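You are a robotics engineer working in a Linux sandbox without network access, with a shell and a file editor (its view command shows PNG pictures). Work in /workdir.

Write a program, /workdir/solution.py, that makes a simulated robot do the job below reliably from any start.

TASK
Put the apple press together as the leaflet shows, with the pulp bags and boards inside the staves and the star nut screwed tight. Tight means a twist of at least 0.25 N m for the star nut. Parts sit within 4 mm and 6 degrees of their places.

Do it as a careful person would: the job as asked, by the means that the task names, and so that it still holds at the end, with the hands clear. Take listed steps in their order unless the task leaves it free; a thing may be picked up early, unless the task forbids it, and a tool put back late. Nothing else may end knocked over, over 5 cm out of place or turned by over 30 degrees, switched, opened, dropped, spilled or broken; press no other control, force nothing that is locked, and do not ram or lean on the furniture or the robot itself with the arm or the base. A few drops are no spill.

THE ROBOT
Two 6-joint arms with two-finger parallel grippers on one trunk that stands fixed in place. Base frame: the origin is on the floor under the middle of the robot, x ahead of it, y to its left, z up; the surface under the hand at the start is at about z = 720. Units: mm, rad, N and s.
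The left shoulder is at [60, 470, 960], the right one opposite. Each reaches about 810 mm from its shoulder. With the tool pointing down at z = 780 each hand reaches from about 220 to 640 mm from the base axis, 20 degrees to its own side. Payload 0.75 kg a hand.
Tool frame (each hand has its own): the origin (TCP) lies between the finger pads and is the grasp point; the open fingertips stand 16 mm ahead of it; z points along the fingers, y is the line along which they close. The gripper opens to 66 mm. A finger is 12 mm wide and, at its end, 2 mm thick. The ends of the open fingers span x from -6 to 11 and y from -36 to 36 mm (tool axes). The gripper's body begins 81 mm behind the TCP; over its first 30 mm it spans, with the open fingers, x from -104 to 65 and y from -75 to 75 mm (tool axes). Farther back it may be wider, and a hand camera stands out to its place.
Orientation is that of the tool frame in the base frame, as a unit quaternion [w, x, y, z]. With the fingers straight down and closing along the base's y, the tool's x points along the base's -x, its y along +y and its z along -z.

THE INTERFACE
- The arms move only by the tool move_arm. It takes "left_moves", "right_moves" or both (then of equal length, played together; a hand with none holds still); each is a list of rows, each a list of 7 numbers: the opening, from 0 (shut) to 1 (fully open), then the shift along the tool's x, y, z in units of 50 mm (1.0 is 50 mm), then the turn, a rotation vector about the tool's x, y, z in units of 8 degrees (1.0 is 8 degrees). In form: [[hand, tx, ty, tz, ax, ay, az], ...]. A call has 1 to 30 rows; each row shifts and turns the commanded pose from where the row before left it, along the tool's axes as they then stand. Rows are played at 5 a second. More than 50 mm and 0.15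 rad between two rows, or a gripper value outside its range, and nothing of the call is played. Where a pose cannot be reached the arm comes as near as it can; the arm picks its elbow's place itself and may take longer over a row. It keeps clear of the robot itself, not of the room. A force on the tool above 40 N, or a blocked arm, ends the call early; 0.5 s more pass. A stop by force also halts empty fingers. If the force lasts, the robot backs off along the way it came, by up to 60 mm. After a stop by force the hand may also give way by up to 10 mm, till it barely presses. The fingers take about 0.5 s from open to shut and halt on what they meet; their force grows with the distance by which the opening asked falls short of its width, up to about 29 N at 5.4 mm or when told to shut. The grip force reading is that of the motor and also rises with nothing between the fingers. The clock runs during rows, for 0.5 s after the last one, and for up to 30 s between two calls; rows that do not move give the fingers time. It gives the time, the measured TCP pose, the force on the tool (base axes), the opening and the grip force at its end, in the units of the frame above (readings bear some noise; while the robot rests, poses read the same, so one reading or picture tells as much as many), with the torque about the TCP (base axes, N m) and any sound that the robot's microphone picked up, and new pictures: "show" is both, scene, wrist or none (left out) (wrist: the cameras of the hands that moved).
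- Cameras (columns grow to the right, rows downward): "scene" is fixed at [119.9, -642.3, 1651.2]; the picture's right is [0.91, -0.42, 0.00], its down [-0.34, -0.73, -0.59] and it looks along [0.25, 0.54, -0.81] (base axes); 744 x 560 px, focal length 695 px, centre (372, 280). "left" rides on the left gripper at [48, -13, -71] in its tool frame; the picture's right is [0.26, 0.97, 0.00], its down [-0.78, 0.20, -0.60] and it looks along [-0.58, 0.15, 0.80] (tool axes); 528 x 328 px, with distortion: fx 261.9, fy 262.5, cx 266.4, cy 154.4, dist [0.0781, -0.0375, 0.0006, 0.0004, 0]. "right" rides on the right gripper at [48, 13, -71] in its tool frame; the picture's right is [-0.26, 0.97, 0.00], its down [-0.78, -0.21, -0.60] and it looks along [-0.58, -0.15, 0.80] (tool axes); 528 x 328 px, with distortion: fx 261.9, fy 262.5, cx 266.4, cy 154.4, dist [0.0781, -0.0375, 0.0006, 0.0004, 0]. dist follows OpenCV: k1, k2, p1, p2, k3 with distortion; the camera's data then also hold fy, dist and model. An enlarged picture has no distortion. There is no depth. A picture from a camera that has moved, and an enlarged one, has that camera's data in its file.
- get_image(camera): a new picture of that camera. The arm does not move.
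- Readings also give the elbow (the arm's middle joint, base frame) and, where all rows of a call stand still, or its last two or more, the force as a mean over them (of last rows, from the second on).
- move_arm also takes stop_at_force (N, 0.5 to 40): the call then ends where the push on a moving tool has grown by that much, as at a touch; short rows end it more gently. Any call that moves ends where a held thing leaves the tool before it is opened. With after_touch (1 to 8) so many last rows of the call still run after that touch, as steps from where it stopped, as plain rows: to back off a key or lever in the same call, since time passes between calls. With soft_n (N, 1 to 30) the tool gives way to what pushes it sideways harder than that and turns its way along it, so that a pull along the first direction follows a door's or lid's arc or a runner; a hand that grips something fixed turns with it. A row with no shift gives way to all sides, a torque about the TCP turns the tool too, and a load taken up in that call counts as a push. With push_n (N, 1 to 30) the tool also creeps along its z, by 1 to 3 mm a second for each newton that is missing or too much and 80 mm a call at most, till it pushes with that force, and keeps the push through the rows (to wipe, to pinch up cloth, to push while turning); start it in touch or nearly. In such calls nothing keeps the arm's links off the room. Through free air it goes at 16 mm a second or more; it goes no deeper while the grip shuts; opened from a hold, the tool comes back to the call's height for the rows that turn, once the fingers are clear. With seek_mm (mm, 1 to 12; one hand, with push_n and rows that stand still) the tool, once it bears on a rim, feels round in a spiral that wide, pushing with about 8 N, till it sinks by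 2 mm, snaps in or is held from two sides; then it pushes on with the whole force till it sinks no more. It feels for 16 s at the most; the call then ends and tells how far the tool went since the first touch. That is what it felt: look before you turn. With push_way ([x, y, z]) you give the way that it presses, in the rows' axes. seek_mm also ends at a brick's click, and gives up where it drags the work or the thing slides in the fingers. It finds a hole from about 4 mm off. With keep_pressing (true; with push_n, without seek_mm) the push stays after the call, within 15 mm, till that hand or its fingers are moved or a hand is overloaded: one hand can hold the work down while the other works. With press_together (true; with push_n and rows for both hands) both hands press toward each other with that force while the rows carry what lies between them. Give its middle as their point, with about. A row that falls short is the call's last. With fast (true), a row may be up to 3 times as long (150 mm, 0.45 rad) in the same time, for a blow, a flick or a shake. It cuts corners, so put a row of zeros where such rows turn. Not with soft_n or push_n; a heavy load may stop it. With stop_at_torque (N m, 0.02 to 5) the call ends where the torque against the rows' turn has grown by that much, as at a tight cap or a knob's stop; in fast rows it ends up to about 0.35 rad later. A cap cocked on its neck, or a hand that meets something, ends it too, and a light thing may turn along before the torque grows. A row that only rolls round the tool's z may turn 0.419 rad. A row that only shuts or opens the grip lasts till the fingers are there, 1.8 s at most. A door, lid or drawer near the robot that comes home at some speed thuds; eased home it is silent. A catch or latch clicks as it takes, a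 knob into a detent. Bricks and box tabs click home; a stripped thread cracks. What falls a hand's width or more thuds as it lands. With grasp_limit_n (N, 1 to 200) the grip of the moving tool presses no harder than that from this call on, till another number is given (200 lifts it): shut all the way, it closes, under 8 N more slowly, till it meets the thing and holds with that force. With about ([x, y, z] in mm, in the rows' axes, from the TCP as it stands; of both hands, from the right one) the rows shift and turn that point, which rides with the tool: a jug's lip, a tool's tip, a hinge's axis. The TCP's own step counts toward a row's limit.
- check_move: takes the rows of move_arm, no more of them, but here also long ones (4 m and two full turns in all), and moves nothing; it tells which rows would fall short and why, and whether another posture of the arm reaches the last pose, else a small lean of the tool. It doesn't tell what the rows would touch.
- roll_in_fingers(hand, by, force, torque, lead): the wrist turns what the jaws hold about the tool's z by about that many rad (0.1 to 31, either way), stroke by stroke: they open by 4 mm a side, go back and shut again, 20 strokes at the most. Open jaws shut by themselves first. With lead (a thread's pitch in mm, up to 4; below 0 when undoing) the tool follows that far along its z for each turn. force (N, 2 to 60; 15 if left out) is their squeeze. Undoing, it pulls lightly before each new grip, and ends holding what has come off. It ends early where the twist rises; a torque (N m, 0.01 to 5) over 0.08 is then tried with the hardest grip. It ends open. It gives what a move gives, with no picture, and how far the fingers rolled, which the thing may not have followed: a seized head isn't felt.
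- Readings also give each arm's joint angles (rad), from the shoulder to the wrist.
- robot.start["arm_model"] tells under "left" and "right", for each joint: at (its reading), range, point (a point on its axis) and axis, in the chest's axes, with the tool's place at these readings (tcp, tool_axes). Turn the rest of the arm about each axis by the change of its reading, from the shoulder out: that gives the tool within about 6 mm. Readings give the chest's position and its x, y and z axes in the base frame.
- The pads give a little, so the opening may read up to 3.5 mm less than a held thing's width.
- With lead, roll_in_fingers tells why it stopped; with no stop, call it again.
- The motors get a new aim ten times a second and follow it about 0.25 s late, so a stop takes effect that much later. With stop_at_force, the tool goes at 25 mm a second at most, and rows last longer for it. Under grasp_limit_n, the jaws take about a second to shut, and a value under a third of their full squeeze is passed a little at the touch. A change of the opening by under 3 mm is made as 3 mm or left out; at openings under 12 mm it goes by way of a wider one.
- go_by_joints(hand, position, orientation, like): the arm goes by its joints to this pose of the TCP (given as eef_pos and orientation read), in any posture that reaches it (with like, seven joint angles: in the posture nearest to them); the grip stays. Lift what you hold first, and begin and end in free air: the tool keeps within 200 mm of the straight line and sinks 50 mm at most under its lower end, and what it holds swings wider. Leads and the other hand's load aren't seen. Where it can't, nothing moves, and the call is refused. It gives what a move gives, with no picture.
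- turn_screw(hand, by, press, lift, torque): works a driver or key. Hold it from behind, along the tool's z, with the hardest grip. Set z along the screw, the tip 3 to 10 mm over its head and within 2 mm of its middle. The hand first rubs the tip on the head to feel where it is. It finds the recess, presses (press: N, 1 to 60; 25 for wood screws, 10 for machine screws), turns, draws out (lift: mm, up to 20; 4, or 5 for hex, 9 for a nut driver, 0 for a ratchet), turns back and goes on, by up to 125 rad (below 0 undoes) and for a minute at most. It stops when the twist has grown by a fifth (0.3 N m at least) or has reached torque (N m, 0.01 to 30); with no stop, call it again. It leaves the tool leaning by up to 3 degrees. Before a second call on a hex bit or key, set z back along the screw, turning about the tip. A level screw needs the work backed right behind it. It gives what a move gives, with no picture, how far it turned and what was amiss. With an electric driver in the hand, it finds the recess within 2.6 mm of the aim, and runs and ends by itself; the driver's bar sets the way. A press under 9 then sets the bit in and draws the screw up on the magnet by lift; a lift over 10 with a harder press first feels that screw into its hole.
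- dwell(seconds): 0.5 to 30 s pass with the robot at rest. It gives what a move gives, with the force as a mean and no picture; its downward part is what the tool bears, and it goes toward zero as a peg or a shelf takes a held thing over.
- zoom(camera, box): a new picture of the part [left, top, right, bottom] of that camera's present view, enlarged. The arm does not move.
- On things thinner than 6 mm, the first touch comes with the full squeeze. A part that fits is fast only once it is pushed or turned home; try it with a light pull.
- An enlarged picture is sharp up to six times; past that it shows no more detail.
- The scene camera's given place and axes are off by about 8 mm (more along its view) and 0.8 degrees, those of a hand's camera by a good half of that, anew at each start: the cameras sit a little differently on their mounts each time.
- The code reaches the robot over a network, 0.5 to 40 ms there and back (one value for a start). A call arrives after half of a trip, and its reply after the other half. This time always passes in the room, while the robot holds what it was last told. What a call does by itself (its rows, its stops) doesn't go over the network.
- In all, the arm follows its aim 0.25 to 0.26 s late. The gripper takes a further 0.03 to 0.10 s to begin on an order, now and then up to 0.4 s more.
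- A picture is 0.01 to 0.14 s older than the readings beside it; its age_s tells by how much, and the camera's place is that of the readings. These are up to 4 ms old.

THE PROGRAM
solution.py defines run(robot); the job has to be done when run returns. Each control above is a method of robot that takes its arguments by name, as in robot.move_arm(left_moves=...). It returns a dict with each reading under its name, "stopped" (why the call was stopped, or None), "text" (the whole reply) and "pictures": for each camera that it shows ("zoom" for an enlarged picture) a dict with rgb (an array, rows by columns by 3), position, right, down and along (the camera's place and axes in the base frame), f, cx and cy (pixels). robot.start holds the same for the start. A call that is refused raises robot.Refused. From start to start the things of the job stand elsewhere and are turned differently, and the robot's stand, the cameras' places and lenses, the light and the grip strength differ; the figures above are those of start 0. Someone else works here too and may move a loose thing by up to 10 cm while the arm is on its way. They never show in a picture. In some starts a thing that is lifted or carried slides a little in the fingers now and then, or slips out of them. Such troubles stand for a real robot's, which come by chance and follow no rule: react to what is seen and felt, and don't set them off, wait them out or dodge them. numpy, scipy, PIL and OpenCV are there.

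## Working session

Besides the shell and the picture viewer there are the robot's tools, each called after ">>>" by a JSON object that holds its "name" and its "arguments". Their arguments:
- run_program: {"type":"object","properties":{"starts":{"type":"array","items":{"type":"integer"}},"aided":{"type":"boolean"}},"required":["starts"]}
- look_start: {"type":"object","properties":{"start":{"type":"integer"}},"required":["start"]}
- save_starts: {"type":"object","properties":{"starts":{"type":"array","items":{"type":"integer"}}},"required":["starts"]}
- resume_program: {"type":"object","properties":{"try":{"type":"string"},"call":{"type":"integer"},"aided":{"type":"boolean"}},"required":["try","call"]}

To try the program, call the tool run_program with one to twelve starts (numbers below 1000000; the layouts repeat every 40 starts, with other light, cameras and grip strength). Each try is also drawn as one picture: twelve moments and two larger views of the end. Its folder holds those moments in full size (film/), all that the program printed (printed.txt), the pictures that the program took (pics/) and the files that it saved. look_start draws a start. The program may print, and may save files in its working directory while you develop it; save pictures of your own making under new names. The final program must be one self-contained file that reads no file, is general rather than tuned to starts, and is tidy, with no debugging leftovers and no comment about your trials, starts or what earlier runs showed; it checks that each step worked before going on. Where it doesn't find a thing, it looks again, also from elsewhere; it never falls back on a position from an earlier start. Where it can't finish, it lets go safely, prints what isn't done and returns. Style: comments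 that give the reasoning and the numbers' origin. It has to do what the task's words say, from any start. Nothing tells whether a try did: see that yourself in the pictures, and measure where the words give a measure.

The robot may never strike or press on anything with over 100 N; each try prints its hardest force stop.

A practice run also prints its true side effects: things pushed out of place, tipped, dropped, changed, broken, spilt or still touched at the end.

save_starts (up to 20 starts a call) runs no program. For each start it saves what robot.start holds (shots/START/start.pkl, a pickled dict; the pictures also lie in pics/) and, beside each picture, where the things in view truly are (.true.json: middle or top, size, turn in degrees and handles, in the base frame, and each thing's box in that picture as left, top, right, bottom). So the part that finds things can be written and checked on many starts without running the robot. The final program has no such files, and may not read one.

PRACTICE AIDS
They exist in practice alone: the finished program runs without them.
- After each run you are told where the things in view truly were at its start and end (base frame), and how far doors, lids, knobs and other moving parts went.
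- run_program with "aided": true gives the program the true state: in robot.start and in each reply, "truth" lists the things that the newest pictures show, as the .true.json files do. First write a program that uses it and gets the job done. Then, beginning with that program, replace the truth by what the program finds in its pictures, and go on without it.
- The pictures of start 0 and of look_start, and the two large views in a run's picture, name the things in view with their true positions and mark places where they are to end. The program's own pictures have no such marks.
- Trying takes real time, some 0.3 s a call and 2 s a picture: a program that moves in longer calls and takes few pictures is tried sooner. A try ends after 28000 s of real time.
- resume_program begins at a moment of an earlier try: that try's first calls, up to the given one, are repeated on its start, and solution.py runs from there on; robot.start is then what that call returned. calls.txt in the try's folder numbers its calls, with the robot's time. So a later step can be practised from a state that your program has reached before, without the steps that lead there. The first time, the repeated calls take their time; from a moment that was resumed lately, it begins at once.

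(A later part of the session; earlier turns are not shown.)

>>> {"name": "run_program", "arguments": {"starts": [0,1,3,5,6,7,12,14,15,18]}}

```text
start 0: the program ran to its end; ended at 1214 s after 961 calls; force stops 0; side effects: none; picture: runs/066_start0/film.png
truly, at the start (base frame, mm): apple press pan middle [442.0, -40.0, 810.0], turned -90.0 degrees; oak stave middle [329.0, 339.0, 789.0], turned -88.0 degrees; oak stave middle [330.0, 295.0, 789.0], turned -88.0 degrees; oak stave middle [332.0, 251.0, 789.0], turned -88.0 degrees; oak stave middle [334.0, 207.0, 789.0], turned -88.0 degrees; oak stave middle [335.0, 163.0, 789.0], turned -88.0 degrees; oak stave middle [337.0, 119.0, 789.0], turned -88.0 degrees; oak stave middle [391.0, 341.0, 789.0], turned -88.0 degrees; oak stave middle [392.0, 297.0, 789.0], turned -88.0 degrees; oak stave middle [394.0, 253.0, 789.0], turned -88.0 degrees; oak stave middle [396.0, 209.0, 789.0], turned -88.0 degrees; oak stave middle [397.0, 165.0, 789.0], turned -88.0 degrees; oak stave middle [399.0, 121.0, 789.0], turned -88.0 degrees; basket hoop middle [513.0, 311.0, 751.0], turned 115.0 degrees; pulp bag middle [328.0, -243.0, 771.0], turned -90.0 degrees; half-round pressing board middle [521.0, -243.0, 737.0], turned -90.0 degrees
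truly, at the end (base frame, mm): apple press pan middle [442.0, -41.0, 810.0], turned -91.0 degrees; oak stave middle [401.0, -10.0, 810.0], turned 59.0 degrees; oak stave middle [484.0, 11.0, 810.0], turned 149.0 degrees; oak stave middle [514.0, -41.0, 810.0], turned -91.0 degrees; oak stave middle [423.0, 12.0, 810.0], turned -151.0 degrees; oak stave middle [453.0, -101.0, 810.0], turned 179.0 degrees; oak stave middle [483.0, -94.0, 810.0], turned -151.0 degrees; oak stave middle [392.0, -41.0, 810.0], turned 89.0 degrees; oak stave middle [400.0, -71.0, 810.0], turned 119.0 degrees; oak stave middle [422.0, -93.0, 810.0], turned 150.0 degrees; oak stave middle [506.0, -11.0, 810.0], turned 119.0 degrees; oak stave middle [454.0, 20.0, 810.0], turned 179.0 degrees; oak stave middle [505.0, -71.0, 810.0], turned -121.0 degrees; basket hoop middle [454.0, -42.0, 875.0], turned 89.0 degrees; pulp bag middle [423.0, -42.0, 792.0], turned 89.0 degrees; half-round pressing board middle [482.0, -41.0, 843.0], turned -90.0 degrees
calls 961 real 3210 cpu 145 undone:

start 1: the program ran to its end; ended at 1829 s after 1406 calls; force stops 0; side effects: none; picture: runs/066_start1/film.png
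truly, at the start (base frame, mm): apple press pan middle [526.0, 7.0, 810.0], turned -86.0 degrees; oak stave middle [395.0, 393.0, 789.0], turned -89.0 degrees; oak stave middle [396.0, 349.0, 789.0], turned -89.0 degrees; oak stave middle [396.0, 305.0, 789.0], turned -89.0 degrees; oak stave middle [397.0, 261.0, 789.0], turned -89.0 degrees; oak stave middle [398.0, 217.0, 789.0], turned -89.0 degrees; oak stave middle [398.0, 173.0, 789.0], turned -89.0 degrees; oak stave middle [457.0, 394.0, 789.0], turned -89.0 degrees; oak stave middle [458.0, 350.0, 789.0], turned -89.0 degrees; oak stave middle [458.0, 306.0, 789.0], turned -89.0 degrees; oak stave middle [459.0, 262.0, 789.0], turned -89.0 degrees; oak stave middle [460.0, 218.0, 789.0], turned -89.0 degrees; oak stave middle [460.0, 174.0, 789.0], turned -89.0 degrees; basket hoop middle [568.0, 348.0, 751.0], turned 94.0 degrees; pulp bag middle [349.0, -199.0, 771.0], turned -55.0 degrees; half-round pressing board middle [571.0, -193.0, 737.0], turned -90.0 degrees
truly, at the end (base frame, mm): apple press pan middle [526.0, 7.0, 810.0], turned -86.0 degrees; oak stave middle [503.0, 58.0, 810.0], turned -146.0 degrees; oak stave middle [587.0, 42.0, 810.0], turned 124.0 degrees; oak stave middle [591.0, -19.0, 810.0], turned 63.0 degrees; oak stave middle [563.0, 63.0, 810.0], turned 154.0 degrees; oak stave middle [597.0, 12.0, 810.0], turned -86.0 degrees; oak stave middle [541.0, -52.0, 810.0], turned -176.0 degrees; oak stave middle [476.0, 4.0, 810.0], turned 94.0 degrees; oak stave middle [533.0, 69.0, 810.0], turned -177.0 degrees; oak stave middle [511.0, -47.0, 810.0], turned 154.0 degrees; oak stave middle [482.0, 35.0, 810.0], turned 64.0 degrees; oak stave middle [570.0, -43.0, 810.0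], turned 34.0 degrees; basket hoop middle [538.0, 7.0, 874.0], turned 94.0 degrees; half-round pressing board middle [565.0, 11.0, 843.0], turned -86.0 degrees; pulp bag middle [507.0, 5.0, 792.0], turned 94.0 degrees; half-round pressing board middle [508.0, 6.0, 843.0], turned 94.0 degrees
calls 1406 real 4145 cpu 225 undone:

start 3: the program ran to its end; ended at 525 s after 309 calls; force stops 0; side effects: none; picture: runs/066_start3/film.png
truly, at the start (base frame, mm): apple press pan middle [463.0, 28.0, 810.0], turned -94.0 degrees; oak stave middle [323.0, 394.0, 789.0], turned -87.0 degrees; oak stave middle [326.0, 350.0, 789.0], turned -87.0 degrees; oak stave middle [328.0, 306.0, 789.0], turned -87.0 degrees; oak stave middle [330.0, 262.0, 789.0], turned -87.0 degrees; oak stave middle [333.0, 218.0, 789.0], turned -87.0 degrees; oak stave middle [335.0, 174.0, 789.0], turned -87.0 degrees; oak stave middle [385.0, 397.0, 789.0], turned -87.0 degrees; oak stave middle [387.0, 353.0, 789.0], turned -87.0 degrees; oak stave middle [390.0, 309.0, 789.0], turned -87.0 degrees; oak stave middle [392.0, 265.0, 789.0], turned -87.0 degrees; oak stave middle [394.0, 221.0, 789.0], turned -87.0 degrees; oak stave middle [397.0, 177.0, 789.0], turned -87.0 degrees; basket hoop middle [526.0, 306.0, 751.0], turned -163.0 degrees; pulp bag middle [326.0, -146.0, 771.0], turned 52.0 degrees; half-round pressing board middle [443.0, -269.0, 737.0], turned -162.0 degrees
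truly, at the end (base frame, mm): apple press pan middle [463.0, 28.0, 810.0], turned -94.0 degrees; oak stave middle [323.0, 394.0, 789.0], turned -87.0 degrees; oak stave middle [326.0, 350.0, 789.0], turned -87.0 degrees; oak stave middle [328.0, 306.0, 789.0], turned -87.0 degrees; oak stave middle [330.0, 262.0, 789.0], turned -87.0 degrees; oak stave middle [333.0, 218.0, 789.0], turned -87.0 degrees; oak stave middle [335.0, 174.0, 789.0], turned -87.0 degrees; oak stave middle [385.0, 397.0, 789.0], turned -87.0 degrees; oak stave middle [387.0, 353.0, 789.0], turned -87.0 degrees; oak stave middle [390.0, 309.0, 789.0], turned -87.0 degrees; oak stave middle [392.0, 265.0, 789.0], turned -87.0 degrees; oak stave middle [394.0, 221.0, 789.0], turned -87.0 degrees; oak stave middle [397.0, 177.0, 789.0], turned -87.0 degrees; basket hoop middle [526.0, 306.0, 751.0], turned -163.0 degrees; pulp bag middle [296.0, 42.0, 741.0], turned 96.0 degrees; half-round pressing board middle [443.0, -269.0, 737.0], turned -162.0 degrees
Trying another way: no way was found to move a bag
Trying another way: no way was found to move a bag
Trying another way: no way was found to move a bag
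Trying another way: no way was found to move a bag
Trying another way: no way was found to move a bag
Trying another way: no way was found to move a bag
Trying another way: no way was found to move a bag
Trying another way: no way was found to move a bag
Trying another way: no way was found to move a bag
Trying another way: no way was found to move a bag
Trying another way: no way was found to move a bag
Trying another way: no way was found to move a bag
Trying another way: no way was found to move a bag
Trying another way: no way was found to move a bag
Trying another way: no way was found to move a bag
Trying another way: no way was found to move a bag
Trying another way: no way was found to move a bag
Trying another way: no way was found to move a bag
Trying another way: no way was found to move a bag
Trying another way: no way was found to move a bag
Trying another way: no way was found to move a bag
Trying another way: no way was found to move a bag
FAILED <run_path>.Stuck: a bag would not go into its place
calls 309 real 1263 cpu 272 undone: put in 1 x bag, put in 2 x board, put in 12 x stave, put in 1 x hoop, put in 1 x block, put in 1 x washer, put in 1 x nut, screw the nut tight

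start 5: the program ran to its end; ended at 1412 s after 1253 calls; force stops 0; side effects: none; picture: runs/066_start5/film.png
truly, at the start (base frame, mm): apple press pan middle [316.0, -97.0, 810.0], turned -88.0 degrees; oak stave middle [227.0, 286.0, 789.0], turned -92.0 degrees; oak stave middle [225.0, 242.0, 789.0], turned -92.0 degrees; oak stave middle [224.0, 198.0, 789.0], turned -92.0 degrees; oak stave middle [222.0, 154.0, 789.0], turned -92.0 degrees; oak stave middle [220.0, 110.0, 789.0], turned -92.0 degrees; oak stave middle [218.0, 67.0, 789.0], turned -92.0 degrees; oak stave middle [289.0, 284.0, 789.0], turned -92.0 degrees; oak stave middle [287.0, 240.0, 789.0], turned -92.0 degrees; oak stave middle [286.0, 196.0, 789.0], turned -92.0 degrees; oak stave middle [284.0, 152.0, 789.0], turned -92.0 degrees; oak stave middle [282.0, 108.0, 789.0], turned -92.0 degrees; oak stave middle [280.0, 64.0, 789.0], turned -92.0 degrees; basket hoop middle [452.0, 237.0, 751.0], turned -172.0 degrees; pulp bag middle [229.0, -237.0, 771.0], turned -173.0 degrees; half-round pressing board middle [421.0, -293.0, 737.0], turned -90.0 degrees
truly, at the end (base frame, mm): apple press pan middle [316.0, -97.0, 810.0], turned -88.0 degrees; oak stave middle [379.0, -65.0, 810.0], turned 121.0 degrees; oak stave middle [295.0, -45.0, 810.0], turned 31.0 degrees; oak stave middle [274.0, -68.0, 810.0], turned 62.0 degrees; oak stave middle [329.0, -157.0, 810.0], turned -177.0 degrees; oak stave middle [359.0, -149.0, 810.0], turned -148.0 degrees; oak stave middle [298.0, -150.0, 810.0], turned 152.0 degrees; oak stave middle [275.0, -128.0, 810.0], turned 120.0 degrees; oak stave middle [356.0, -43.0, 810.0], turned 152.0 degrees; oak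 stave middle [326.0, -35.0, 810.0], turned -179.0 degrees; oak stave middle [266.0, -98.0, 810.0], turned 91.0 degrees; oak stave middle [389.0, -95.0, 810.0], turned 91.0 degrees; oak stave middle [381.0, -125.0, 810.0], turned -118.0 degrees; basket hoop middle [329.0, -97.0, 874.0], turned 92.0 degrees; pulp bag middle [297.0, -99.0, 792.0], turned 92.0 degrees; half-round pressing board middle [297.0, -97.0, 843.0], turned 92.0 degrees
calls 1253 real 3816 cpu 142 undone:

start 6: the program ran to its end; ended at 789 s after 616 calls; force stops 14, the hardest at 52 N; side effects: none; picture: runs/066_start6/film.png
truly, at the start (base frame, mm): apple press pan middle [535.0, 58.0, 810.0], turned 108.0 degrees; oak stave middle [472.0, 447.0, 789.0], turned -85.0 degrees; oak stave middle [476.0, 404.0, 789.0], turned -85.0 degrees; oak stave middle [480.0, 360.0, 789.0], turned -85.0 degrees; oak stave middle [484.0, 316.0, 789.0], turned -85.0 degrees; oak stave middle [488.0, 272.0, 789.0], turned -85.0 degrees; oak stave middle [492.0, 228.0, 789.0], turned -85.0 degrees; oak stave middle [534.0, 453.0, 789.0], turned -85.0 degrees; oak stave middle [538.0, 409.0, 789.0], turned -85.0 degrees; oak stave middle [542.0, 365.0, 789.0], turned -85.0 degrees; oak stave middle [546.0, 322.0, 789.0], turned -85.0 degrees; oak stave middle [550.0, 278.0, 789.0], turned -85.0 degrees; oak stave middle [554.0, 234.0, 789.0], turned -85.0 degrees; basket hoop middle [642.0, 325.0, 751.0], turned -174.0 degrees; pulp bag middle [475.0, -147.0, 771.0], turned -92.0 degrees; half-round pressing board middle [675.0, -139.0, 737.0], turned 85.0 degrees
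truly, at the end (base frame, mm): apple press pan middle [536.0, 57.0, 810.0], turned 109.0 degrees; oak stave middle [472.0, 447.0, 789.0], turned -85.0 degrees; oak stave middle [476.0, 404.0, 789.0], turned -85.0 degrees; oak stave middle [480.0, 360.0, 789.0], turned -85.0 degrees; oak stave middle [484.0, 316.0, 789.0], turned -85.0 degrees; oak stave middle [488.0, 272.0, 789.0], turned -85.0 degrees; oak stave middle [492.0, 228.0, 789.0], turned -85.0 degrees; oak stave middle [534.0, 453.0, 789.0], turned -85.0 degrees; oak stave middle [538.0, 409.0, 789.0], turned -85.0 degrees; oak stave middle [542.0, 365.0, 789.0], turned -85.0 degrees; oak stave middle [546.0, 322.0, 789.0], turned -85.0 degrees; oak stave middle [550.0, 278.0, 789.0], turned -85.0 degrees; oak stave middle [554.0, 234.0, 789.0], turned -85.0 degrees; basket hoop middle [642.0, 325.0, 751.0], turned -174.0 degrees; pulp bag middle [551.0, 62.0, 792.0], turned -71.0 degrees; half-round pressing board middle [675.0, -139.0, 737.0], turned 85.0 degrees
FAILED <run_path>.Stuck: a bag would not go into its place
calls 616 real 1823 cpu 169 undone: put in 1 x bag, put in 2 x board, put in 12 x stave, put in 1 x hoop, put in 1 x block, put in 1 x washer, put in 1 x nut, screw the nut tight

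start 7: the program ran to its end; ended at 1779 s after 1351 calls; force stops 0; side effects: none; picture: runs/066_start7/film.png
truly, at the start (base frame, mm): apple press pan middle [475.0, 73.0, 810.0], turned -85.0 degrees; oak stave middle [372.0, 440.0, 789.0], turned -90.0 degrees; oak stave middle [372.0, 396.0, 789.0], turned -90.0 degrees; oak stave middle [372.0, 352.0, 789.0], turned -90.0 degrees; oak stave middle [372.0, 308.0, 789.0], turned -90.0 degrees; oak stave middle [372.0, 264.0, 789.0], turned -90.0 degrees; oak stave middle [372.0, 220.0, 789.0], turned -90.0 degrees; oak stave middle [434.0, 440.0, 789.0], turned -90.0 degrees; oak stave middle [434.0, 352.0, 789.0], turned -90.0 degrees; oak stave middle [434.0, 308.0, 789.0], turned -90.0 degrees; oak stave middle [434.0, 264.0, 789.0], turned -90.0 degrees; oak stave middle [434.0, 220.0, 789.0], turned -90.0 degrees; basket hoop middle [555.0, 407.0, 751.0], turned 18.0 degrees; pulp bag middle [351.0, -83.0, 771.0], turned 0.0 degrees; half-round pressing board middle [574.0, -142.0, 737.0], turned -87.0 degrees; pulp bag middle [367.0, -427.0, 741.0], turned 18.0 degrees
truly, at the end (base frame, mm): apple press pan middle [475.0, 73.0, 810.0], turned -85.0 degrees; oak stave middle [460.0, 19.0, 810.0], turned 156.0 degrees; oak stave middle [511.0, 130.0, 810.0], turned 154.0 degrees; oak stave middle [491.0, 13.0, 810.0], turned -174.0 degrees; oak stave middle [535.0, 109.0, 810.0], turned 125.0 degrees; oak stave middle [520.0, 24.0, 810.0], turned -145.0 degrees; oak stave middle [546.0, 79.0, 810.0], turned 96.0 degrees; oak stave middle [451.0, 124.0, 810.0], turned 35.0 degrees; oak stave middle [425.0, 69.0, 810.0], turned 95.0 degrees; oak stave middle [480.0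, 135.0, 810.0], turned -175.0 degrees; oak stave middle [435.0, 39.0, 810.0], turned 124.0 degrees; oak stave middle [540.0, 49.0, 810.0], turned -115.0 degrees; basket hoop middle [487.0, 74.0, 874.0], turned -85.0 degrees; pulp bag middle [515.0, 78.0, 792.0], turned -85.0 degrees; pulp bag middle [455.0, 72.0, 792.0], turned 95.0 degrees; half-round pressing board middle [455.0, 74.0, 843.0], turned 92.0 degrees
calls 1351 real 4094 cpu 236 undone:

start 12: the program ran to its end; ended at 1602 s after 1156 calls; force stops 0; side effects: none; picture: runs/066_start12/film.png
truly, at the start (base frame, mm): apple press pan middle [479.0, -162.0, 810.0], turned -88.0 degrees; oak stave middle [361.0, 245.0, 789.0], turned -88.0 degrees; oak stave middle [363.0, 201.0, 789.0], turned -88.0 degrees; oak stave middle [365.0, 157.0, 789.0], turned -88.0 degrees; oak stave middle [367.0, 113.0, 789.0], turned -88.0 degrees; oak stave middle [369.0, 69.0, 789.0], turned -88.0 degrees; oak stave middle [371.0, 25.0, 789.0], turned -88.0 degrees; oak stave middle [423.0, 248.0, 789.0], turned -88.0 degrees; oak stave middle [425.0, 204.0, 789.0], turned -88.0 degrees; oak stave middle [427.0, 160.0, 789.0], turned -88.0 degrees; oak stave middle [429.0, 116.0, 789.0], turned -88.0 degrees; oak stave middle [431.0, 72.0, 789.0], turned -88.0 degrees; oak stave middle [433.0, 28.0, 789.0], turned -88.0 degrees; basket hoop middle [552.0, 85.0, 751.0], turned 84.0 degrees; pulp bag middle [363.0, -345.0, 771.0], turned -145.0 degrees; half-round pressing board middle [578.0, -350.0, 737.0], turned -91.0 degrees
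truly, at the end (base frame, mm): apple press pan middle [479.0, -162.0, 810.0], turned -88.0 degrees; oak stave middle [436.0, -132.0, 810.0], turned -118.0 degrees; oak stave middle [488.0, -100.0, 810.0], turned -178.0 degrees; oak stave middle [491.0, -222.0, 810.0], turned -178.0 degrees; oak stave middle [551.0, -160.0, 810.0], turned -88.0 degrees; oak stave middle [460.0, -215.0, 810.0], turned 152.0 degrees; oak stave middle [522.0, -213.0, 810.0], turned -148.0 degrees; oak stave middle [518.0, -108.0, 810.0], turned -28.0 degrees; oak stave middle [457.0, -110.0, 810.0], turned -148.0 degrees; oak stave middle [429.0, -163.0, 810.0], turned -88.0 degrees; oak stave middle [438.0, -193.0, 810.0], turned -58.0 degrees; oak stave middle [543.0, -191.0, 810.0], turned -119.0 degrees; oak stave middle [542.0, -130.0, 810.0], turned -58.0 degrees; basket hoop middle [489.0, -162.0, 874.0], turned -88.0 degrees; pulp bag middle [460.0, -164.0, 792.0], turned 92.0 degrees; half-round pressing board middle [459.0, -163.0, 843.0], turned 92.0 degrees
calls 1156 real 3740 cpu 202 undone:

start 14: the program ran to its end; ended at 417 s after 277 calls; force stops 0; side effects: none; picture: runs/066_start14/film.png
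truly, at the start (base frame, mm): apple press pan middle [462.0, 2.0, 810.0], turned 81.0 degrees; oak stave middle [331.0, 399.0, 789.0], turned -93.0 degrees; oak stave middle [329.0, 355.0, 789.0], turned -93.0 degrees; oak stave middle [327.0, 311.0, 789.0], turned -93.0 degrees; oak stave middle [325.0, 267.0, 789.0], turned -93.0 degrees; oak stave middle [323.0, 223.0, 789.0], turned -93.0 degrees; oak stave middle [320.0, 179.0, 789.0], turned -93.0 degrees; oak stave middle [393.0, 396.0, 789.0], turned -93.0 degrees; oak stave middle [391.0, 352.0, 789.0], turned -93.0 degrees; oak stave middle [389.0, 308.0, 789.0], turned -93.0 degrees; oak stave middle [387.0, 264.0, 789.0], turned -93.0 degrees; oak stave middle [384.0, 220.0, 789.0], turned -93.0 degrees; oak stave middle [382.0, 176.0, 789.0], turned -93.0 degrees; basket hoop middle [502.0, 216.0, 751.0], turned -78.0 degrees; pulp bag middle [317.0, -210.0, 771.0], turned -33.0 degrees; half-round pressing board middle [527.0, -198.0, 737.0], turned -35.0 degrees
truly, at the end (base frame, mm): apple press pan middle [462.0, 2.0, 810.0], turned 81.0 degrees; oak stave middle [331.0, 399.0, 789.0], turned -93.0 degrees; oak stave middle [329.0, 355.0, 789.0], turned -93.0 degrees; oak stave middle [327.0, 311.0, 789.0], turned -93.0 degrees; oak stave middle [325.0, 267.0, 789.0], turned -93.0 degrees; oak stave middle [323.0, 223.0, 789.0], turned -93.0 degrees; oak stave middle [320.0, 179.0, 789.0], turned -93.0 degrees; oak stave middle [393.0, 396.0, 789.0], turned -93.0 degrees; oak stave middle [391.0, 352.0, 789.0], turned -93.0 degrees; oak stave middle [389.0, 308.0, 789.0], turned -93.0 degrees; oak stave middle [387.0, 264.0, 789.0], turned -93.0 degrees; oak stave middle [384.0, 220.0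, 789.0], turned -93.0 degrees; oak stave middle [382.0, 176.0, 789.0], turned -93.0 degrees; basket hoop middle [502.0, 216.0, 751.0], turned -78.0 degrees; pulp bag middle [423.0, 6.0, 792.0], turned 81.0 degrees; half-round pressing board middle [422.0, 9.0, 843.0], turned 81.0 degrees
FAILED <run_path>.Stuck: a board was lost
calls 277 real 946 cpu 108 undone: put in 1 x board, put in 12 x stave, put in 1 x hoop, put in 1 x block, put in 1 x washer, put in 1 x nut, screw the nut tight

start 15: the program ran to its end; ended at 1428 s after 1157 calls; force stops 0; side effects: none; picture: runs/066_start15/film.png
truly, at the start (base frame, mm): apple press pan middle [376.0, -32.0, 810.0], turned -95.0 degrees; oak stave middle [255.0, 337.0, 789.0], turned -87.0 degrees; oak stave middle [257.0, 293.0, 789.0], turned -87.0 degrees; oak stave middle [259.0, 249.0, 789.0], turned -87.0 degrees; oak stave middle [261.0, 205.0, 789.0], turned -87.0 degrees; oak stave middle [264.0, 161.0, 789.0], turned -87.0 degrees; oak stave middle [266.0, 117.0, 789.0], turned -87.0 degrees; oak stave middle [317.0, 340.0, 789.0], turned -87.0 degrees; oak stave middle [319.0, 296.0, 789.0], turned -87.0 degrees; oak stave middle [321.0, 252.0, 789.0], turned -87.0 degrees; oak stave middle [323.0, 208.0, 789.0], turned -87.0 degrees; oak stave middle [325.0, 164.0, 789.0], turned -87.0 degrees; oak stave middle [327.0, 120.0, 789.0], turned -87.0 degrees; basket hoop middle [437.0, 292.0, 751.0], turned -160.0 degrees; pulp bag middle [264.0, -113.0, 742.0], turned -4.0 degrees; half-round pressing board middle [454.0, -219.0, 737.0], turned -171.0 degrees
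truly, at the end (base frame, mm): apple press pan middle [376.0, -32.0, 810.0], turned -95.0 degrees; oak stave middle [442.0, -7.0, 810.0], turned 115.0 degrees; oak stave middle [352.0, -83.0, 810.0], turned 146.0 degrees; oak stave middle [421.0, 17.0, 810.0], turned 146.0 degrees; oak stave middle [437.0, -67.0, 810.0], turned -125.0 degrees; oak stave middle [336.0, 1.0, 810.0], turned 55.0 degrees; oak stave middle [391.0, 28.0, 810.0], turned 175.0 degrees; oak stave middle [326.0, -28.0, 810.0], turned 86.0 degrees; oak stave middle [360.0, 22.0, 810.0], turned 25.0 degrees; oak stave middle [382.0, -93.0, 810.0], turned 175.0 degrees; oak stave middle [447.0, -38.0, 810.0], turned -95.0 degrees; basket hoop middle [388.0, -34.0, 874.0], turned 86.0 degrees; pulp bag middle [358.0, -32.0, 792.0], turned 86.0 degrees; half-round pressing board middle [417.0, -35.0, 843.0], turned -95.0 degrees; pulp bag middle [417.0, -35.0, 792.0], turned -95.0 degrees; half-round pressing board middle [358.0, -30.0, 843.0], turned 86.0 degrees
calls 1157 real 3698 cpu 162 undone:

start 18: the program ran to its end; ended at 782 s after 538 calls; force stops 0; side effects: none; picture: runs/066_start18/film.png
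truly, at the start (base frame, mm): apple press pan middle [535.0, -36.0, 810.0], turned -85.0 degrees; oak stave middle [436.0, 348.0, 789.0], turned -87.0 degrees; oak stave middle [439.0, 304.0, 789.0], turned -87.0 degrees; oak stave middle [441.0, 260.0, 789.0], turned -87.0 degrees; oak stave middle [444.0, 216.0, 789.0], turned -87.0 degrees; oak stave middle [446.0, 172.0, 789.0], turned -87.0 degrees; oak stave middle [449.0, 128.0, 789.0], turned -87.0 degrees; oak stave middle [498.0, 351.0, 789.0], turned -87.0 degrees; oak stave middle [500.0, 307.0, 789.0], turned -87.0 degrees; oak stave middle [503.0, 263.0, 789.0], turned -87.0 degrees; oak stave middle [506.0, 219.0, 789.0], turned -87.0 degrees; oak stave middle [508.0, 176.0, 789.0], turned -87.0 degrees; oak stave middle [511.0, 132.0, 789.0], turned -87.0 degrees; basket hoop middle [617.0, 304.0, 751.0], turned -65.0 degrees; pulp bag middle [423.0, -216.0, 771.0], turned 50.0 degrees; half-round pressing board middle [617.0, -239.0, 737.0], turned -87.0 degrees
truly, at the end (base frame, mm): apple press pan middle [535.0, -36.0, 810.0], turned -85.0 degrees; oak stave middle [596.0, 0.0, 810.0], turned 125.0 degrees; oak stave middle [607.0, -30.0, 810.0], turned 95.0 degrees; oak stave middle [444.0, 216.0, 789.0], turned -87.0 degrees; oak stave middle [385.0, 35.0, 725.0], turned -15.0 degrees; oak stave middle [601.0, -61.0, 810.0], turned -117.0 degrees; oak stave middle [572.0, 20.0, 810.0], turned 154.0 degrees; oak stave middle [503.0, 263.0, 789.0], turned -87.0 degrees; oak stave middle [506.0, 219.0, 789.0], turned -87.0 degrees; oak stave middle [508.0, 176.0, 789.0], turned -87.0 degrees; oak stave middle [511.0, 132.0, 789.0], turned -87.0 degrees; basket hoop middle [617.0, 304.0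, 751.0], turned -65.0 degrees; pulp bag middle [517.0, -38.0, 792.0], turned 95.0 degrees; half-round pressing board middle [574.0, -33.0, 843.0], turned -86.0 degrees; pulp bag middle [577.0, -33.0, 792.0], turned -86.0 degrees; half-round pressing board middle [517.0, -38.0, 843.0], turned 94.0 degrees
Trying another way: no way was found to move a stave
Trying another way: no way was found to move a stave
Trying another way: no way was found to move a stave
Trying another way: no way was found to move a stave
Trying another way: no way was found to move a stave
Trying another way: no way was found to move a stave
Trying another way: no way was found to move a stave
Trying another way: no way was found to move a stave
Trying another way: no way was found to move a stave
Trying another way: no way was found to move a stave
Trying another way: no way was found to move a stave
Trying another way: no way was found to move a stave
Trying another way: no way was found to move a stave
Trying another way: no way was found to move a stave
Trying another way: no way was found to move a stave
Trying another way: no way was found to move a stave
Trying another way: no way was found to move a stave
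Trying another way: no way was found to move a stave
Trying another way: no way was found to move a stave
Trying another way: no way was found to move a stave
Trying another way: no way was found to move a stave
Trying another way: no way was found to move a stave
Trying another way: no way was found to move a stave
FAILED <run_path>.Stuck: a stave would not go into its place
calls 538 real 1783 cpu 238 undone: put in 8 x stave, put in 1 x hoop, put in 1 x block, put in 1 x washer, put in 1 x nut, screw the nut tight
```

```bash
cd /workdir
cat dev/lg.sh; dev/lg.sh 066_start3 95 330 | cut -c1-220 | head -90
```

```text
#!/bin/bash
# dev/lg.sh RUN FROM TO [all]
awk -v a=$2 -v b=$3 '$1+0>=a && $1+0<=b && $1 ~ /^[0-9]+$/' /workdir/runs/$1/log.txt | { if [ -z "$4" ]; then grep -vE "  fit|bring|sink|CHECKP"; else cat; fi; } | sed -E 's/ +/ /g; s/\[ /[/g; s/^ ([0-9]+) [0-9]+ /\1 /' | cut -c1-190
118 cover 15
118 candidates board 0.48 (620,-252) l3 | 0.23 (367,398) l5 | 0.16 (492,404) l6 | 0.12 (575,357) l4
126 confirm ['board', 'board'] false: ['board']
154 cover 14
154 candidates board 0.59 (447,-274) l1 | 0.22 (372,205) l1 | 0.16 (460,214) l2 | 0.12 (526,189) l2 | 0.07 (412,300) l2
158 confirm ['board'] false: []
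158 pan [477.7 22.13 822.05] z 720.05 lean 0.03 yaw -94.16
158 leaflet [720.6 72.35 849.39] z 720.87 lean 0.08 yaw 0.52
158 rack's board [364.18 282.82 734.22] z 729.22 lean 0.01 yaw 3.07
158 work board [431.9 -263.42 724.37] z 719.87 lean 0.05 yaw 0.16
158 hoop [531.77 303.67 751.67] z 729.17 lean 0.18 yaw 16.67
158 bag [329.75 -149.06 771.59] z 729.01 lean 0.29 yaw 51.54
158 bag [303.95 -374.41 771.54] z 729.14 lean 0.19 yaw 86.54
158 block [431.73 -179.2 743.24] z 728.99 lean 0.16 yaw -0.10
158 nut [410.93 -376.95 742.75] z 728.75 lean 0.18 yaw 40.88
158 washer [319.85 -261.54 735.04] z 729.04 lean 0.13 yaw -0.62
158 board [619.48 -251.08 727.93] z 719.90 lean 0.06 yaw -104.89
158 board [445.31 -273.99 736.99] z 728.90 lean 0.18 yaw -161.78
158 left off [-1.66 0.27 -0.79 6.28 -0.55 -1.75] base [0.1 3.71 -0.41] cast [-0.03 -0. ]
158 right off [-1.23 -0.28 0.04 2.76 -0.53 0.21] base [-0.09 -3.6 -4.21] cast [0. -0.05]
158 order bag0 bag6
158 plan bag0 right [303.95 -374.41 771.54] -> bag0 [477.67 22.16 750.05] cost 2.38 tilt 32 w 37.65 way [24.96 -1.83 44.99]
166 take True width 38.90 of 37.65
184 arrive False off [5.48 24.31 38.08] [-0.65 -0.82 -0.16] grasp off 1.5 mm 0.7 deg
184 deliver False off [5.48 24.31 38.08] [-0.65 -0.82 -0.16]
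184 plan bag0 right held -> bag0 [477.83 22.18 750.02] cost 0.92 tilt 32 w 39.90 way [24.96 -1.81 44.98]
195 arrive True off [-0.22 -0.78 24.52] [0.04 0.2 -0.09] grasp off 0.5 mm 0.5 deg
197 enter True off [-1.39 0.68 8.95] [0.27 0.12 -0.15] F [1.7 1.6 0.6]
203 deliver True off [-1.79 1.23 0.4 ] [0.25 0.49 -0.14]
206 FILLED bag0 misfit 1.7 mm 0.1 deg
206 plan bag6 right [329.75 -149.06 771.59] -> bag6 [477.5 22.82 750.06] cost 2.13 tilt 24 w 39.28 way [-24.91 1.75 45.02]
219 STOP move_arm stopped in row 8 (right hand): the held thing left the tool; the commanded pose is now the measured one
220 LOST bag [328.44 -149.74 815.48] held
220 let go of nothing, width 0.00
234 cover 6
234 candidates bag 0.53 (320,-172) l0 | 0.18 (428,-290) l92 | 0.12 (348,-194) l5 | 0.12 (342,-173) l93 | 0.11 (445,-275) l4
240 confirm ['bag'] false: []
240 FOUND bag [320.59 -170.83 771.5 ] lean 0.16
240 plan bag6 right [320.59 -170.83 771.5 ] -> station [321.03 39.67 720. ] cost 0.17 tilt 8 w 41.00 way [0. 0. 36.]
251 take True width 41.10 of 41.00
260 arrive True off [0.72 -0.29 4.73] [-0.15 0.32 0.44] grasp off 1.5 mm 0.7 deg
265 deliver True off [1.09 -0.41 -0.11] [-0.12 0.29 0.48]
267 plan bag6 left [293.85 50.34 762.46] -> bag6 [478.37 23.86 750.08] cost 1.13 tilt 16 w 37.65 way [-24.9 1.75 45.02]
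278 take True width 39.20 of 37.65
282 STOP move_arm stopped in row 6 (left hand): the held thing left the tool; the commanded pose is now the measured one
283 LOST bag [374.34 23.43 872.96] held
283 let go of nothing, width 0.00
303 cover 9
303 candidates bag 0.70 (300,39) l89 | 0.42 (300,36) l90 | 0.32 (304,42) l91 | 0.20 (238,29) l89 | 0.16 (331,44) l90
307 confirm ['bag'] false: []
307 FOUND bag [299.65 37.83 740.44] lean 90.25
307 Traceback (most recent call last):
```

```bash
cd /workdir && dev/lg.sh 066_start14 190 330 | cut -c1-220 | head -90
```

```text
190 arrive True off [-0.03 0.77 4.96] [0.09 0.12 0.34] grasp off 1.7 mm 0.3 deg
196 deliver True off [0.72 -0.27 0.82] [0.09 -0.1 0.33]
200 FILLED board0 misfit 0.4 mm 0.5 deg
200 plan board6 right [548.46 -294.81 734.16] -> board6 [454.65 6.11 834.91] cost 2.88 tilt 16 w 40.79 way [24.71 -3.84 26.99]
212 take True width 39.40 of 40.79
216 STOP move_arm stopped in row 14 (right hand): the held thing left the tool; the commanded pose is now the measured one
216 SOUND ['heard: thud']
217 LOST board [518.27 -388.93 1075.83] held
217 let go of nothing, width 0.00
235 cover 8
235 candidates board 0.23 (456,-255) l3 | 0.12 (488,-271) l5 | 0.06 (506,-262) l2
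271 cover 18
271 candidates board 0.25 (537,210) l2 | 0.16 (378,351) l1
275 confirm ['board'] false: ['board']
275 Traceback (most recent call last):
```

```bash
cd /workdir && dev/lg.sh 066_start6 95 700 | cut -c1-200 | head -120
```

```text
100 confirm ['hoop', 'bag', 'bag', 'block', 'nut', 'washer', 'board', 'board'] false: []
100 pan [522.6 63.79 822. ] z 720.00 lean 0.03 yaw 109.19
100 leaflet [902.71 48.86 849.08] z 720.55 lean 0.07 yaw 4.24
100 rack's board [509. 350.88 733.55] z 728.55 lean 0.09 yaw 6.02
100 work board [574.13 -209.22 724.37] z 719.87 lean 0.01 yaw -1.58
100 hoop [636.57 337.06 751.36] z 728.86 lean 0.09 yaw 6.98
100 bag [474.81 -139.47 771.43] z 728.95 lean 0.06 yaw -91.66
100 bag [461.03 -303.19 771.45] z 728.88 lean 0.22 yaw -118.34
100 block [574.93 -124.46 743.07] z 728.82 lean 0.19 yaw -1.00
100 nut [570.46 -396.36 733.77] z 719.77 lean 0.17 yaw 10.26
100 washer [567.78 -199.45 734.92] z 728.92 lean 0.00 yaw -0.33
100 board [673.9 -128.47 736.94] z 729.13 lean 0.35 yaw 85.48
100 board [714.73 -275.98 734.44] z 721.24 lean 10.85 yaw 75.91
100 left off [0.04 0.21 -0.06 -2.78 2.28 0.24] base [-0.56 1.37 -0.78] cast [-0.08 0.04]
100 right off [-0.99 -0.23 0.4 5.2 -0.94 0.87] base [1.33 -1.27 0.8 ] cast [-0.06 0.01]
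100 order bag6 bag0
100 plan bag6 right [474.81 -139.47 771.43] -> station [454.24 -142.54 729. ] cost 0.00 tilt 0 w 41.00 way [0. 0. 36.]
109 take True width 41.00 of 41.00
120 arrive True off [0.39 -0.35 3.79] [-0.15 0.02 0.22] grasp off 2.0 mm 1.0 deg
127 deliver True off [0.12 -0.86 -0.24] [-0.43 0.41 0.27]
130 plan bag6 left [478.55 -127.15 770.97] -> bag6 [521.95 63.67 750.08] cost 1.76 tilt 40 w 37.65 way [23.64 8.24 44.98]
142 take True width 39.30 of 37.65
145 arrive False off [170.27 -132.75 16.88] [0.2 0.97 14.9 ] grasp off 2.4 mm 0.3 deg
145 deliver False off [170.27 -132.75 16.88] [0.2 0.97 14.9 ]
145 plan bag6 left held -> bag6 [520.69 40.74 750.03] cost 0.77 tilt 40 w 40.30 way [23.8 7.79 44.98]
147 arrive False off [152.6 -120.17 21.77] [0.43 0.64 15.94] grasp off 0.0 mm 0.0 deg
147 deliver False off [152.6 -120.17 21.77] [0.43 0.64 15.94]
147 plan bag6 left held -> bag6 [522.18 63.93 750.03] cost 1.11 tilt 40 w 40.30 way [23.67 8.18 44.98]
159 arrive True off [-0.75 -0.75 22.32] [-0.01 0.27 0. ] grasp off 0.4 mm 0.6 deg
160 enter True off [-0.8 -1.54 7.56] [-0.1 0.24 -0.11] F [-0.5 -0.6 -0.6]
167 deliver True off [-0.98 -2. 0.97] [-0.14 0.31 -0.32]
171 FILLED bag6 misfit 2.2 mm 0.4 deg
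171 plan bag0 right [461.03 -303.19 771.45] -> station [476.88 -103.95 729. ] cost 0.01 tilt 0 w 41.00 way [0. 0. 36.]
180 take True width 41.00 of 41.00
183 LOST pan [521.7 63.1 822.07] 
187 confirm ['pan'] false: []
187 FOUND pan [522.02 63.89 821.93] lean 0.22
187 plan bag0 right held -> station [492.94 -89.62 729. ] cost 0.41 tilt 0 w 42.00 way [0. 0. 36.]
189 arrive False off [-142.02 150.93 47.64] [-0.4 -0.16 121.53] grasp off 0.0 mm 0.0 deg
189 deliver False off [-142.02 150.93 47.64] [-0.4 -0.16 121.53]
189 plan bag0 right held -> station [486.35 -101.18 729. ] cost 0.43 tilt 0 w 42.00 way [0. 0. 36.]
201 arrive True off [-0.7 2.06 3.67] [0.45 -0.08 -0.19] grasp off 1.4 mm 1.4 deg
208 deliver True off [-0.88 1.91 0.56] [0.31 -0.11 0. ]
212 plan bag0 left [463.04 -122.26 772.53] -> bag0 [524.72 53.78 737.77] cost 2.87 tilt 32 w 37.65 way [-23.43 -7.05 45.29]
223 take True width 39.40 of 37.65
226 LOST pan [525.4 54.69 809.67] 
227 STOP move_arm stopped in row 5 (left hand): the force on the tool passed its limit at 40 N (the readings are from after the stop); the commanded pose is now the measured one
229 LOST pan [525.4 54.69 809.67] 
233 confirm ['pan'] false: []
233 FOUND pan [523.42 59.5 812.63] lean 3.75
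233 plan bag0 left held -> bag0 [520.27 63. 740.78] cost 4.21 tilt 32 w 40.30 way [-21.89 -9.63 45.59]
235 arrive False off [-1.32 36.4 255.44] [-50.63 -43.97 -77.29] grasp off 0.0 mm 0.0 deg
235 deliver False off [-1.32 36.4 255.44] [-50.63 -43.97 -77.29]
235 plan bag0 left held -> bag0 [524.96 56.83 735.29] cost 4.99 tilt 32 w 40.30 way [-23.6 -7.34 45.16]
250 STOP move_arm stopped in row 6 (left hand): the force on the tool passed its limit at 45 N (the readings are from after the stop); the commanded pose is now the measured one
252 plan bag0 left held -> bag0 [524.93 56.57 735.45] cost 5.46 tilt 33 w 40.30 way [-23.6 -7.36 45.15]
263 STOP move_arm stopped in row 5 (left hand): the force on the tool passed its limit at 40 N (the readings are from after the stop); the commanded pose is now the measured one
265 plan bag0 left held -> bag0 [524.89 56.5 735.48] cost 5.46 tilt 32 w 40.10 way [-23.6 -7.35 45.15]
278 STOP move_arm stopped in row 8 (left hand): the force on the tool passed its limit at 44 N (the readings are from after the stop); the commanded pose is now the measured one
280 plan bag0 left held -> station [382.86 172.24 720. ] cost 0.80 tilt 31 w 40.10 way [0. 0. 36.]
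295 arrive True off [1.22 0.6 4.93] [-0.09 -0.09 0.26] grasp off 3.1 mm 2.3 deg
301 deliver True off [-0.66 1.32 -0.92] [0.31 0.35 0.42]
304 plan bag0 left [413.14 172.55 762.13] -> bag0 [524.91 56.17 735.43] cost 1.38 tilt 16 w 37.65 way [-23.59 -7.28 45.17]
315 take True width 39.40 of 37.65
335 arrive False off [-2.19 28.62 42.53] [-0.21 -0.19 -0.72] grasp off 1.4 mm 1.4 deg
335 deliver False off [-2.19 28.62 42.53] [-0.21 -0.19 -0.72]
335 plan bag0 left held -> bag0 [524.89 56.09 735.59] cost 1.14 tilt 17 w 40.30 way [-23.58 -7.24 45.18]
347 STOP move_arm stopped in row 8 (left hand): the force on the tool passed its limit at 44 N (the readings are from after the stop); the commanded pose is now the measured one
349 plan bag0 left held -> bag0 [524.87 56.14 735.54] cost 1.04 tilt 17 w 40.10 way [-23.57 -7.25 45.19]
365 STOP move_arm stopped in row 8 (left hand): the force on the tool passed its limit at 46 N (the readings are from after the stop); the commanded pose is now the measured one
367 plan bag0 left held -> bag0 [524.89 56.15 735.55] cost 1.98 tilt 17 w 40.10 way [-23.57 -7.25 45.19]
373 arrive False off [-8.46 28.07 55.18] [-0.2 4.92 0.04] grasp off 1.1 mm 4.2 deg
373 deliver False off [-8.46 28.07 55.18] [-0.2 4.92 0.04]
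373 plan bag0 left held -> bag0 [524.93 56.17 735.49] cost 2.32 tilt 13 w 40.10 way [-23.57 -7.26 45.18]
386 STOP move_arm stopped in row 8 (left hand): the force on the tool passed its limit at 44 N (the readings are from after the stop); the commanded pose is now the measured one
388 plan bag0 left held -> station [388.68 242.98 720. ] cost 1.10 tilt 14 w 40.10 way [0. 0. 36.]
401 arrive True off [-1.88 -0.34 4.94] [-0.27 0.05 0.05] grasp off 0.8 mm 1.1 deg
406 deliver True off [-0.53 0.69 -0.4 ] [-0.04 -0.19 -0.09]
410 plan bag0 left [418.79 241. 762.61] -> bag0 [524.97 56.28 735.4 ] cost 1.38 tilt 16 w 37.65 way [-23.56 -7.31 45.18]
422 take True width 39.30 of 37.65
441 arrive True off [-1.29 -1.57 31.5 ] [-0.34 0.49 -0.19] grasp off 1.2 mm 2.1 deg
442 STOP move_arm stopped in row 4 (left hand): the force on the tool passed its limit at 52 N (the readings are from after the stop); the commanded pose is now the measured one
444 plan bag0 left held -> bag0 [524.95 56.02 735.51] cost 0.61 tilt 17 w 40.30 way [-23.53 -7.37 45.19]
457 STOP move_arm stopped in row 8 (left hand): the force on the tool passed its limit at 48 N (the readings are from after the stop); the commanded pose is now the measured one
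459 plan bag0 left held -> bag0 [524.96 56.02 735.48] cost 0.70 tilt 15 w 40.30 way [-23.53 -7.38 45.19]
476 arrive False off [-7.79 31.25 53.24] [-0.83 1.2 -0.73] grasp off 0.8 mm 0.4 deg
476 deliver False off [-7.79 31.25 53.24] [-0.83 1.2 -0.73]
476 plan bag0 left held -> bag0 [524.94 55.93 735.46] cost 1.70 tilt 16 w 40.30 way [-23.52 -7.43 45.19]
487 STOP move_arm stopped in row 8 (left hand): the force on the tool passed its limit at 40 N (the readings are from after the stop); the commanded pose is now the measured one
489 plan bag0 left held -> bag0 [524.92 55.88 735.46] cost 2.27 tilt 14 w 39.90 way [-23.51 -7.45 45.18]
502 STOP move_arm stopped in row 8 (left hand): the force on the tool passed its limit at 42 N (the readings are from after the stop); the commanded pose is now the measured one
504 plan bag0 left held -> station [387.66 267.02 720. ] cost 0.78 tilt 15 w 39.90 way [0. 0. 36.]
520 arrive True off [-0.56 -0.43 4.05] [-0.29 0.1 -0.15] grasp off 0.5 mm 0.6 deg
526 deliver True off [-1.08 -0.94 0.33] [-0.23 0.36 -0.2 ]
530 plan bag0 left [414.22 265.54 763.04] -> bag0 [525. 55.74 735.43] cost 1.38 tilt 16 w 37.65 way [-23.49 -7.53 45.19]
542 take True width 38.90 of 37.65
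561 arrive True off [-0.66 -1.87 31.5 ] [-0.32 0.26 -0. ] grasp off 1.6 mm 1.7 deg
562 STOP move_arm stopped in row 5 (left hand): the force on the tool passed its limit at 40 N (the readings are from after the stop); the commanded pose is now the measured one
564 plan bag0 left held -> bag0 [524.94 55.61 735.46] cost 0.45 tilt 16 w 39.90 way [-23.48 -7.57 45.18]
576 STOP move_arm stopped in row 8 (left hand): the force on the tool passed its limit at 45 N (the readings are from after the stop); the commanded pose is now the measured one
578 plan bag0 left held -> bag0 [524.97 55.55 735.45] cost 0.70 tilt 15 w 39.80 way [-23.48 -7.59 45.18]
595 arrive False off [-7.66 31.6 53.39] [-0.68 0.9 -0.71] grasp off 0.6 mm 3.1 deg
595 deliver False off [-7.66 31.6 53.39] [-0.68 0.9 -0.71]
595 plan bag0 left held -> bag0 [524.99 55.43 735.45] cost 1.23 tilt 18 w 39.90 way [-23.47 -7.61 45.18]
607 STOP move_arm stopped in row 8 (left hand): the force on the tool passed its limit at 48 N (the readings are from after the stop); the commanded pose is now the measured one
609 Traceback (most recent call last):
```

```bash
cd /workdir && dev/lg.sh 066_start18 400 700 | cut -c1-200 | head -90
```

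```text
403 arrive True off [-0.62 -0.02 21.92] [0.29 -0.29 0.64] grasp off 2.2 mm 0.5 deg
406 enter True off [0.96 -0.05 -0.14] [-0.11 -0.27 0.5 ] F [8. -5.4 -0.2]
409 deliver True off [0.2 -0.36 -0.09] [-1.04 0.04 0.37]
411 FILLED stave4 misfit 0.6 mm 0.4 deg
411 plan stave2 right [450.35 128.97 789. ] -> stave2 [601.3 -60.28 750.27] cost 6.22 tilt 56 w 10.00 way [19.79 -9.43 55.03]
421 take True width 8.80 of 10.00
436 arrive True off [-0.48 0.65 23.31] [-0.07 -0.21 -0.26] grasp off 0.9 mm 1.1 deg
437 enter True off [-0.57 0.36 8.64] [-0.19 -0.42 -0.59] F [1.8 1.5 2.3]
442 deliver True off [-0.51 0.66 -0.3 ] [-0.02 -0.5 -0.65]
446 FILLED stave2 misfit 0.4 mm 0.6 deg
446 plan stave5 left [502.13 308.24 788.9 ] -> stave5 [572.62 20.85 750.3 ] cost 0.80 tilt 40 w 10.00 way [9.37 19.86 55.01]
456 take True width 8.80 of 10.00
472 arrive True off [-1.56 1.33 23.61] [0.06 0.19 0.18] grasp off 2.6 mm 1.7 deg
474 enter True off [-1.11 -2.14 6.6 ] [-0.66 0.31 0.25] F [2.5 -1.3 1.2]
478 deliver True off [-1.2 3.06 -0.74] [1.34 0.38 0.28]
480 FILLED stave5 misfit 1.0 mm 2.2 deg
480 plan stave1 left [447.82 172.9 788.97] -> station [629. 477.46 725. ] cost 3.18 tilt 80 w 22.00 way [0. 0. 36.]
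490 take True width 20.70 of 22.00
500 arrive True off [7.95 -0.21 -1.49] [-0.17 -0.35 -0.05] grasp off 1.7 mm 1.0 deg
505 deliver True off [0.94 0. -1.99] [-0.07 -0.38 -0.27]
507 plan stave1 left [572.42 489.56 724.46] -> station [369.53 -23.13 725. ] cost 3.24 tilt 80 w 22.00 way [0. 0. 36.]
516 take True width 20.90 of 22.00
527 arrive True off [4.19 1.18 1.56] [0.14 0.13 -0.26] grasp off 1.5 mm 0.6 deg
533 deliver True off [-1.05 0.68 1.55] [0.07 0.02 -0.32]
536 Traceback (most recent call last):
```

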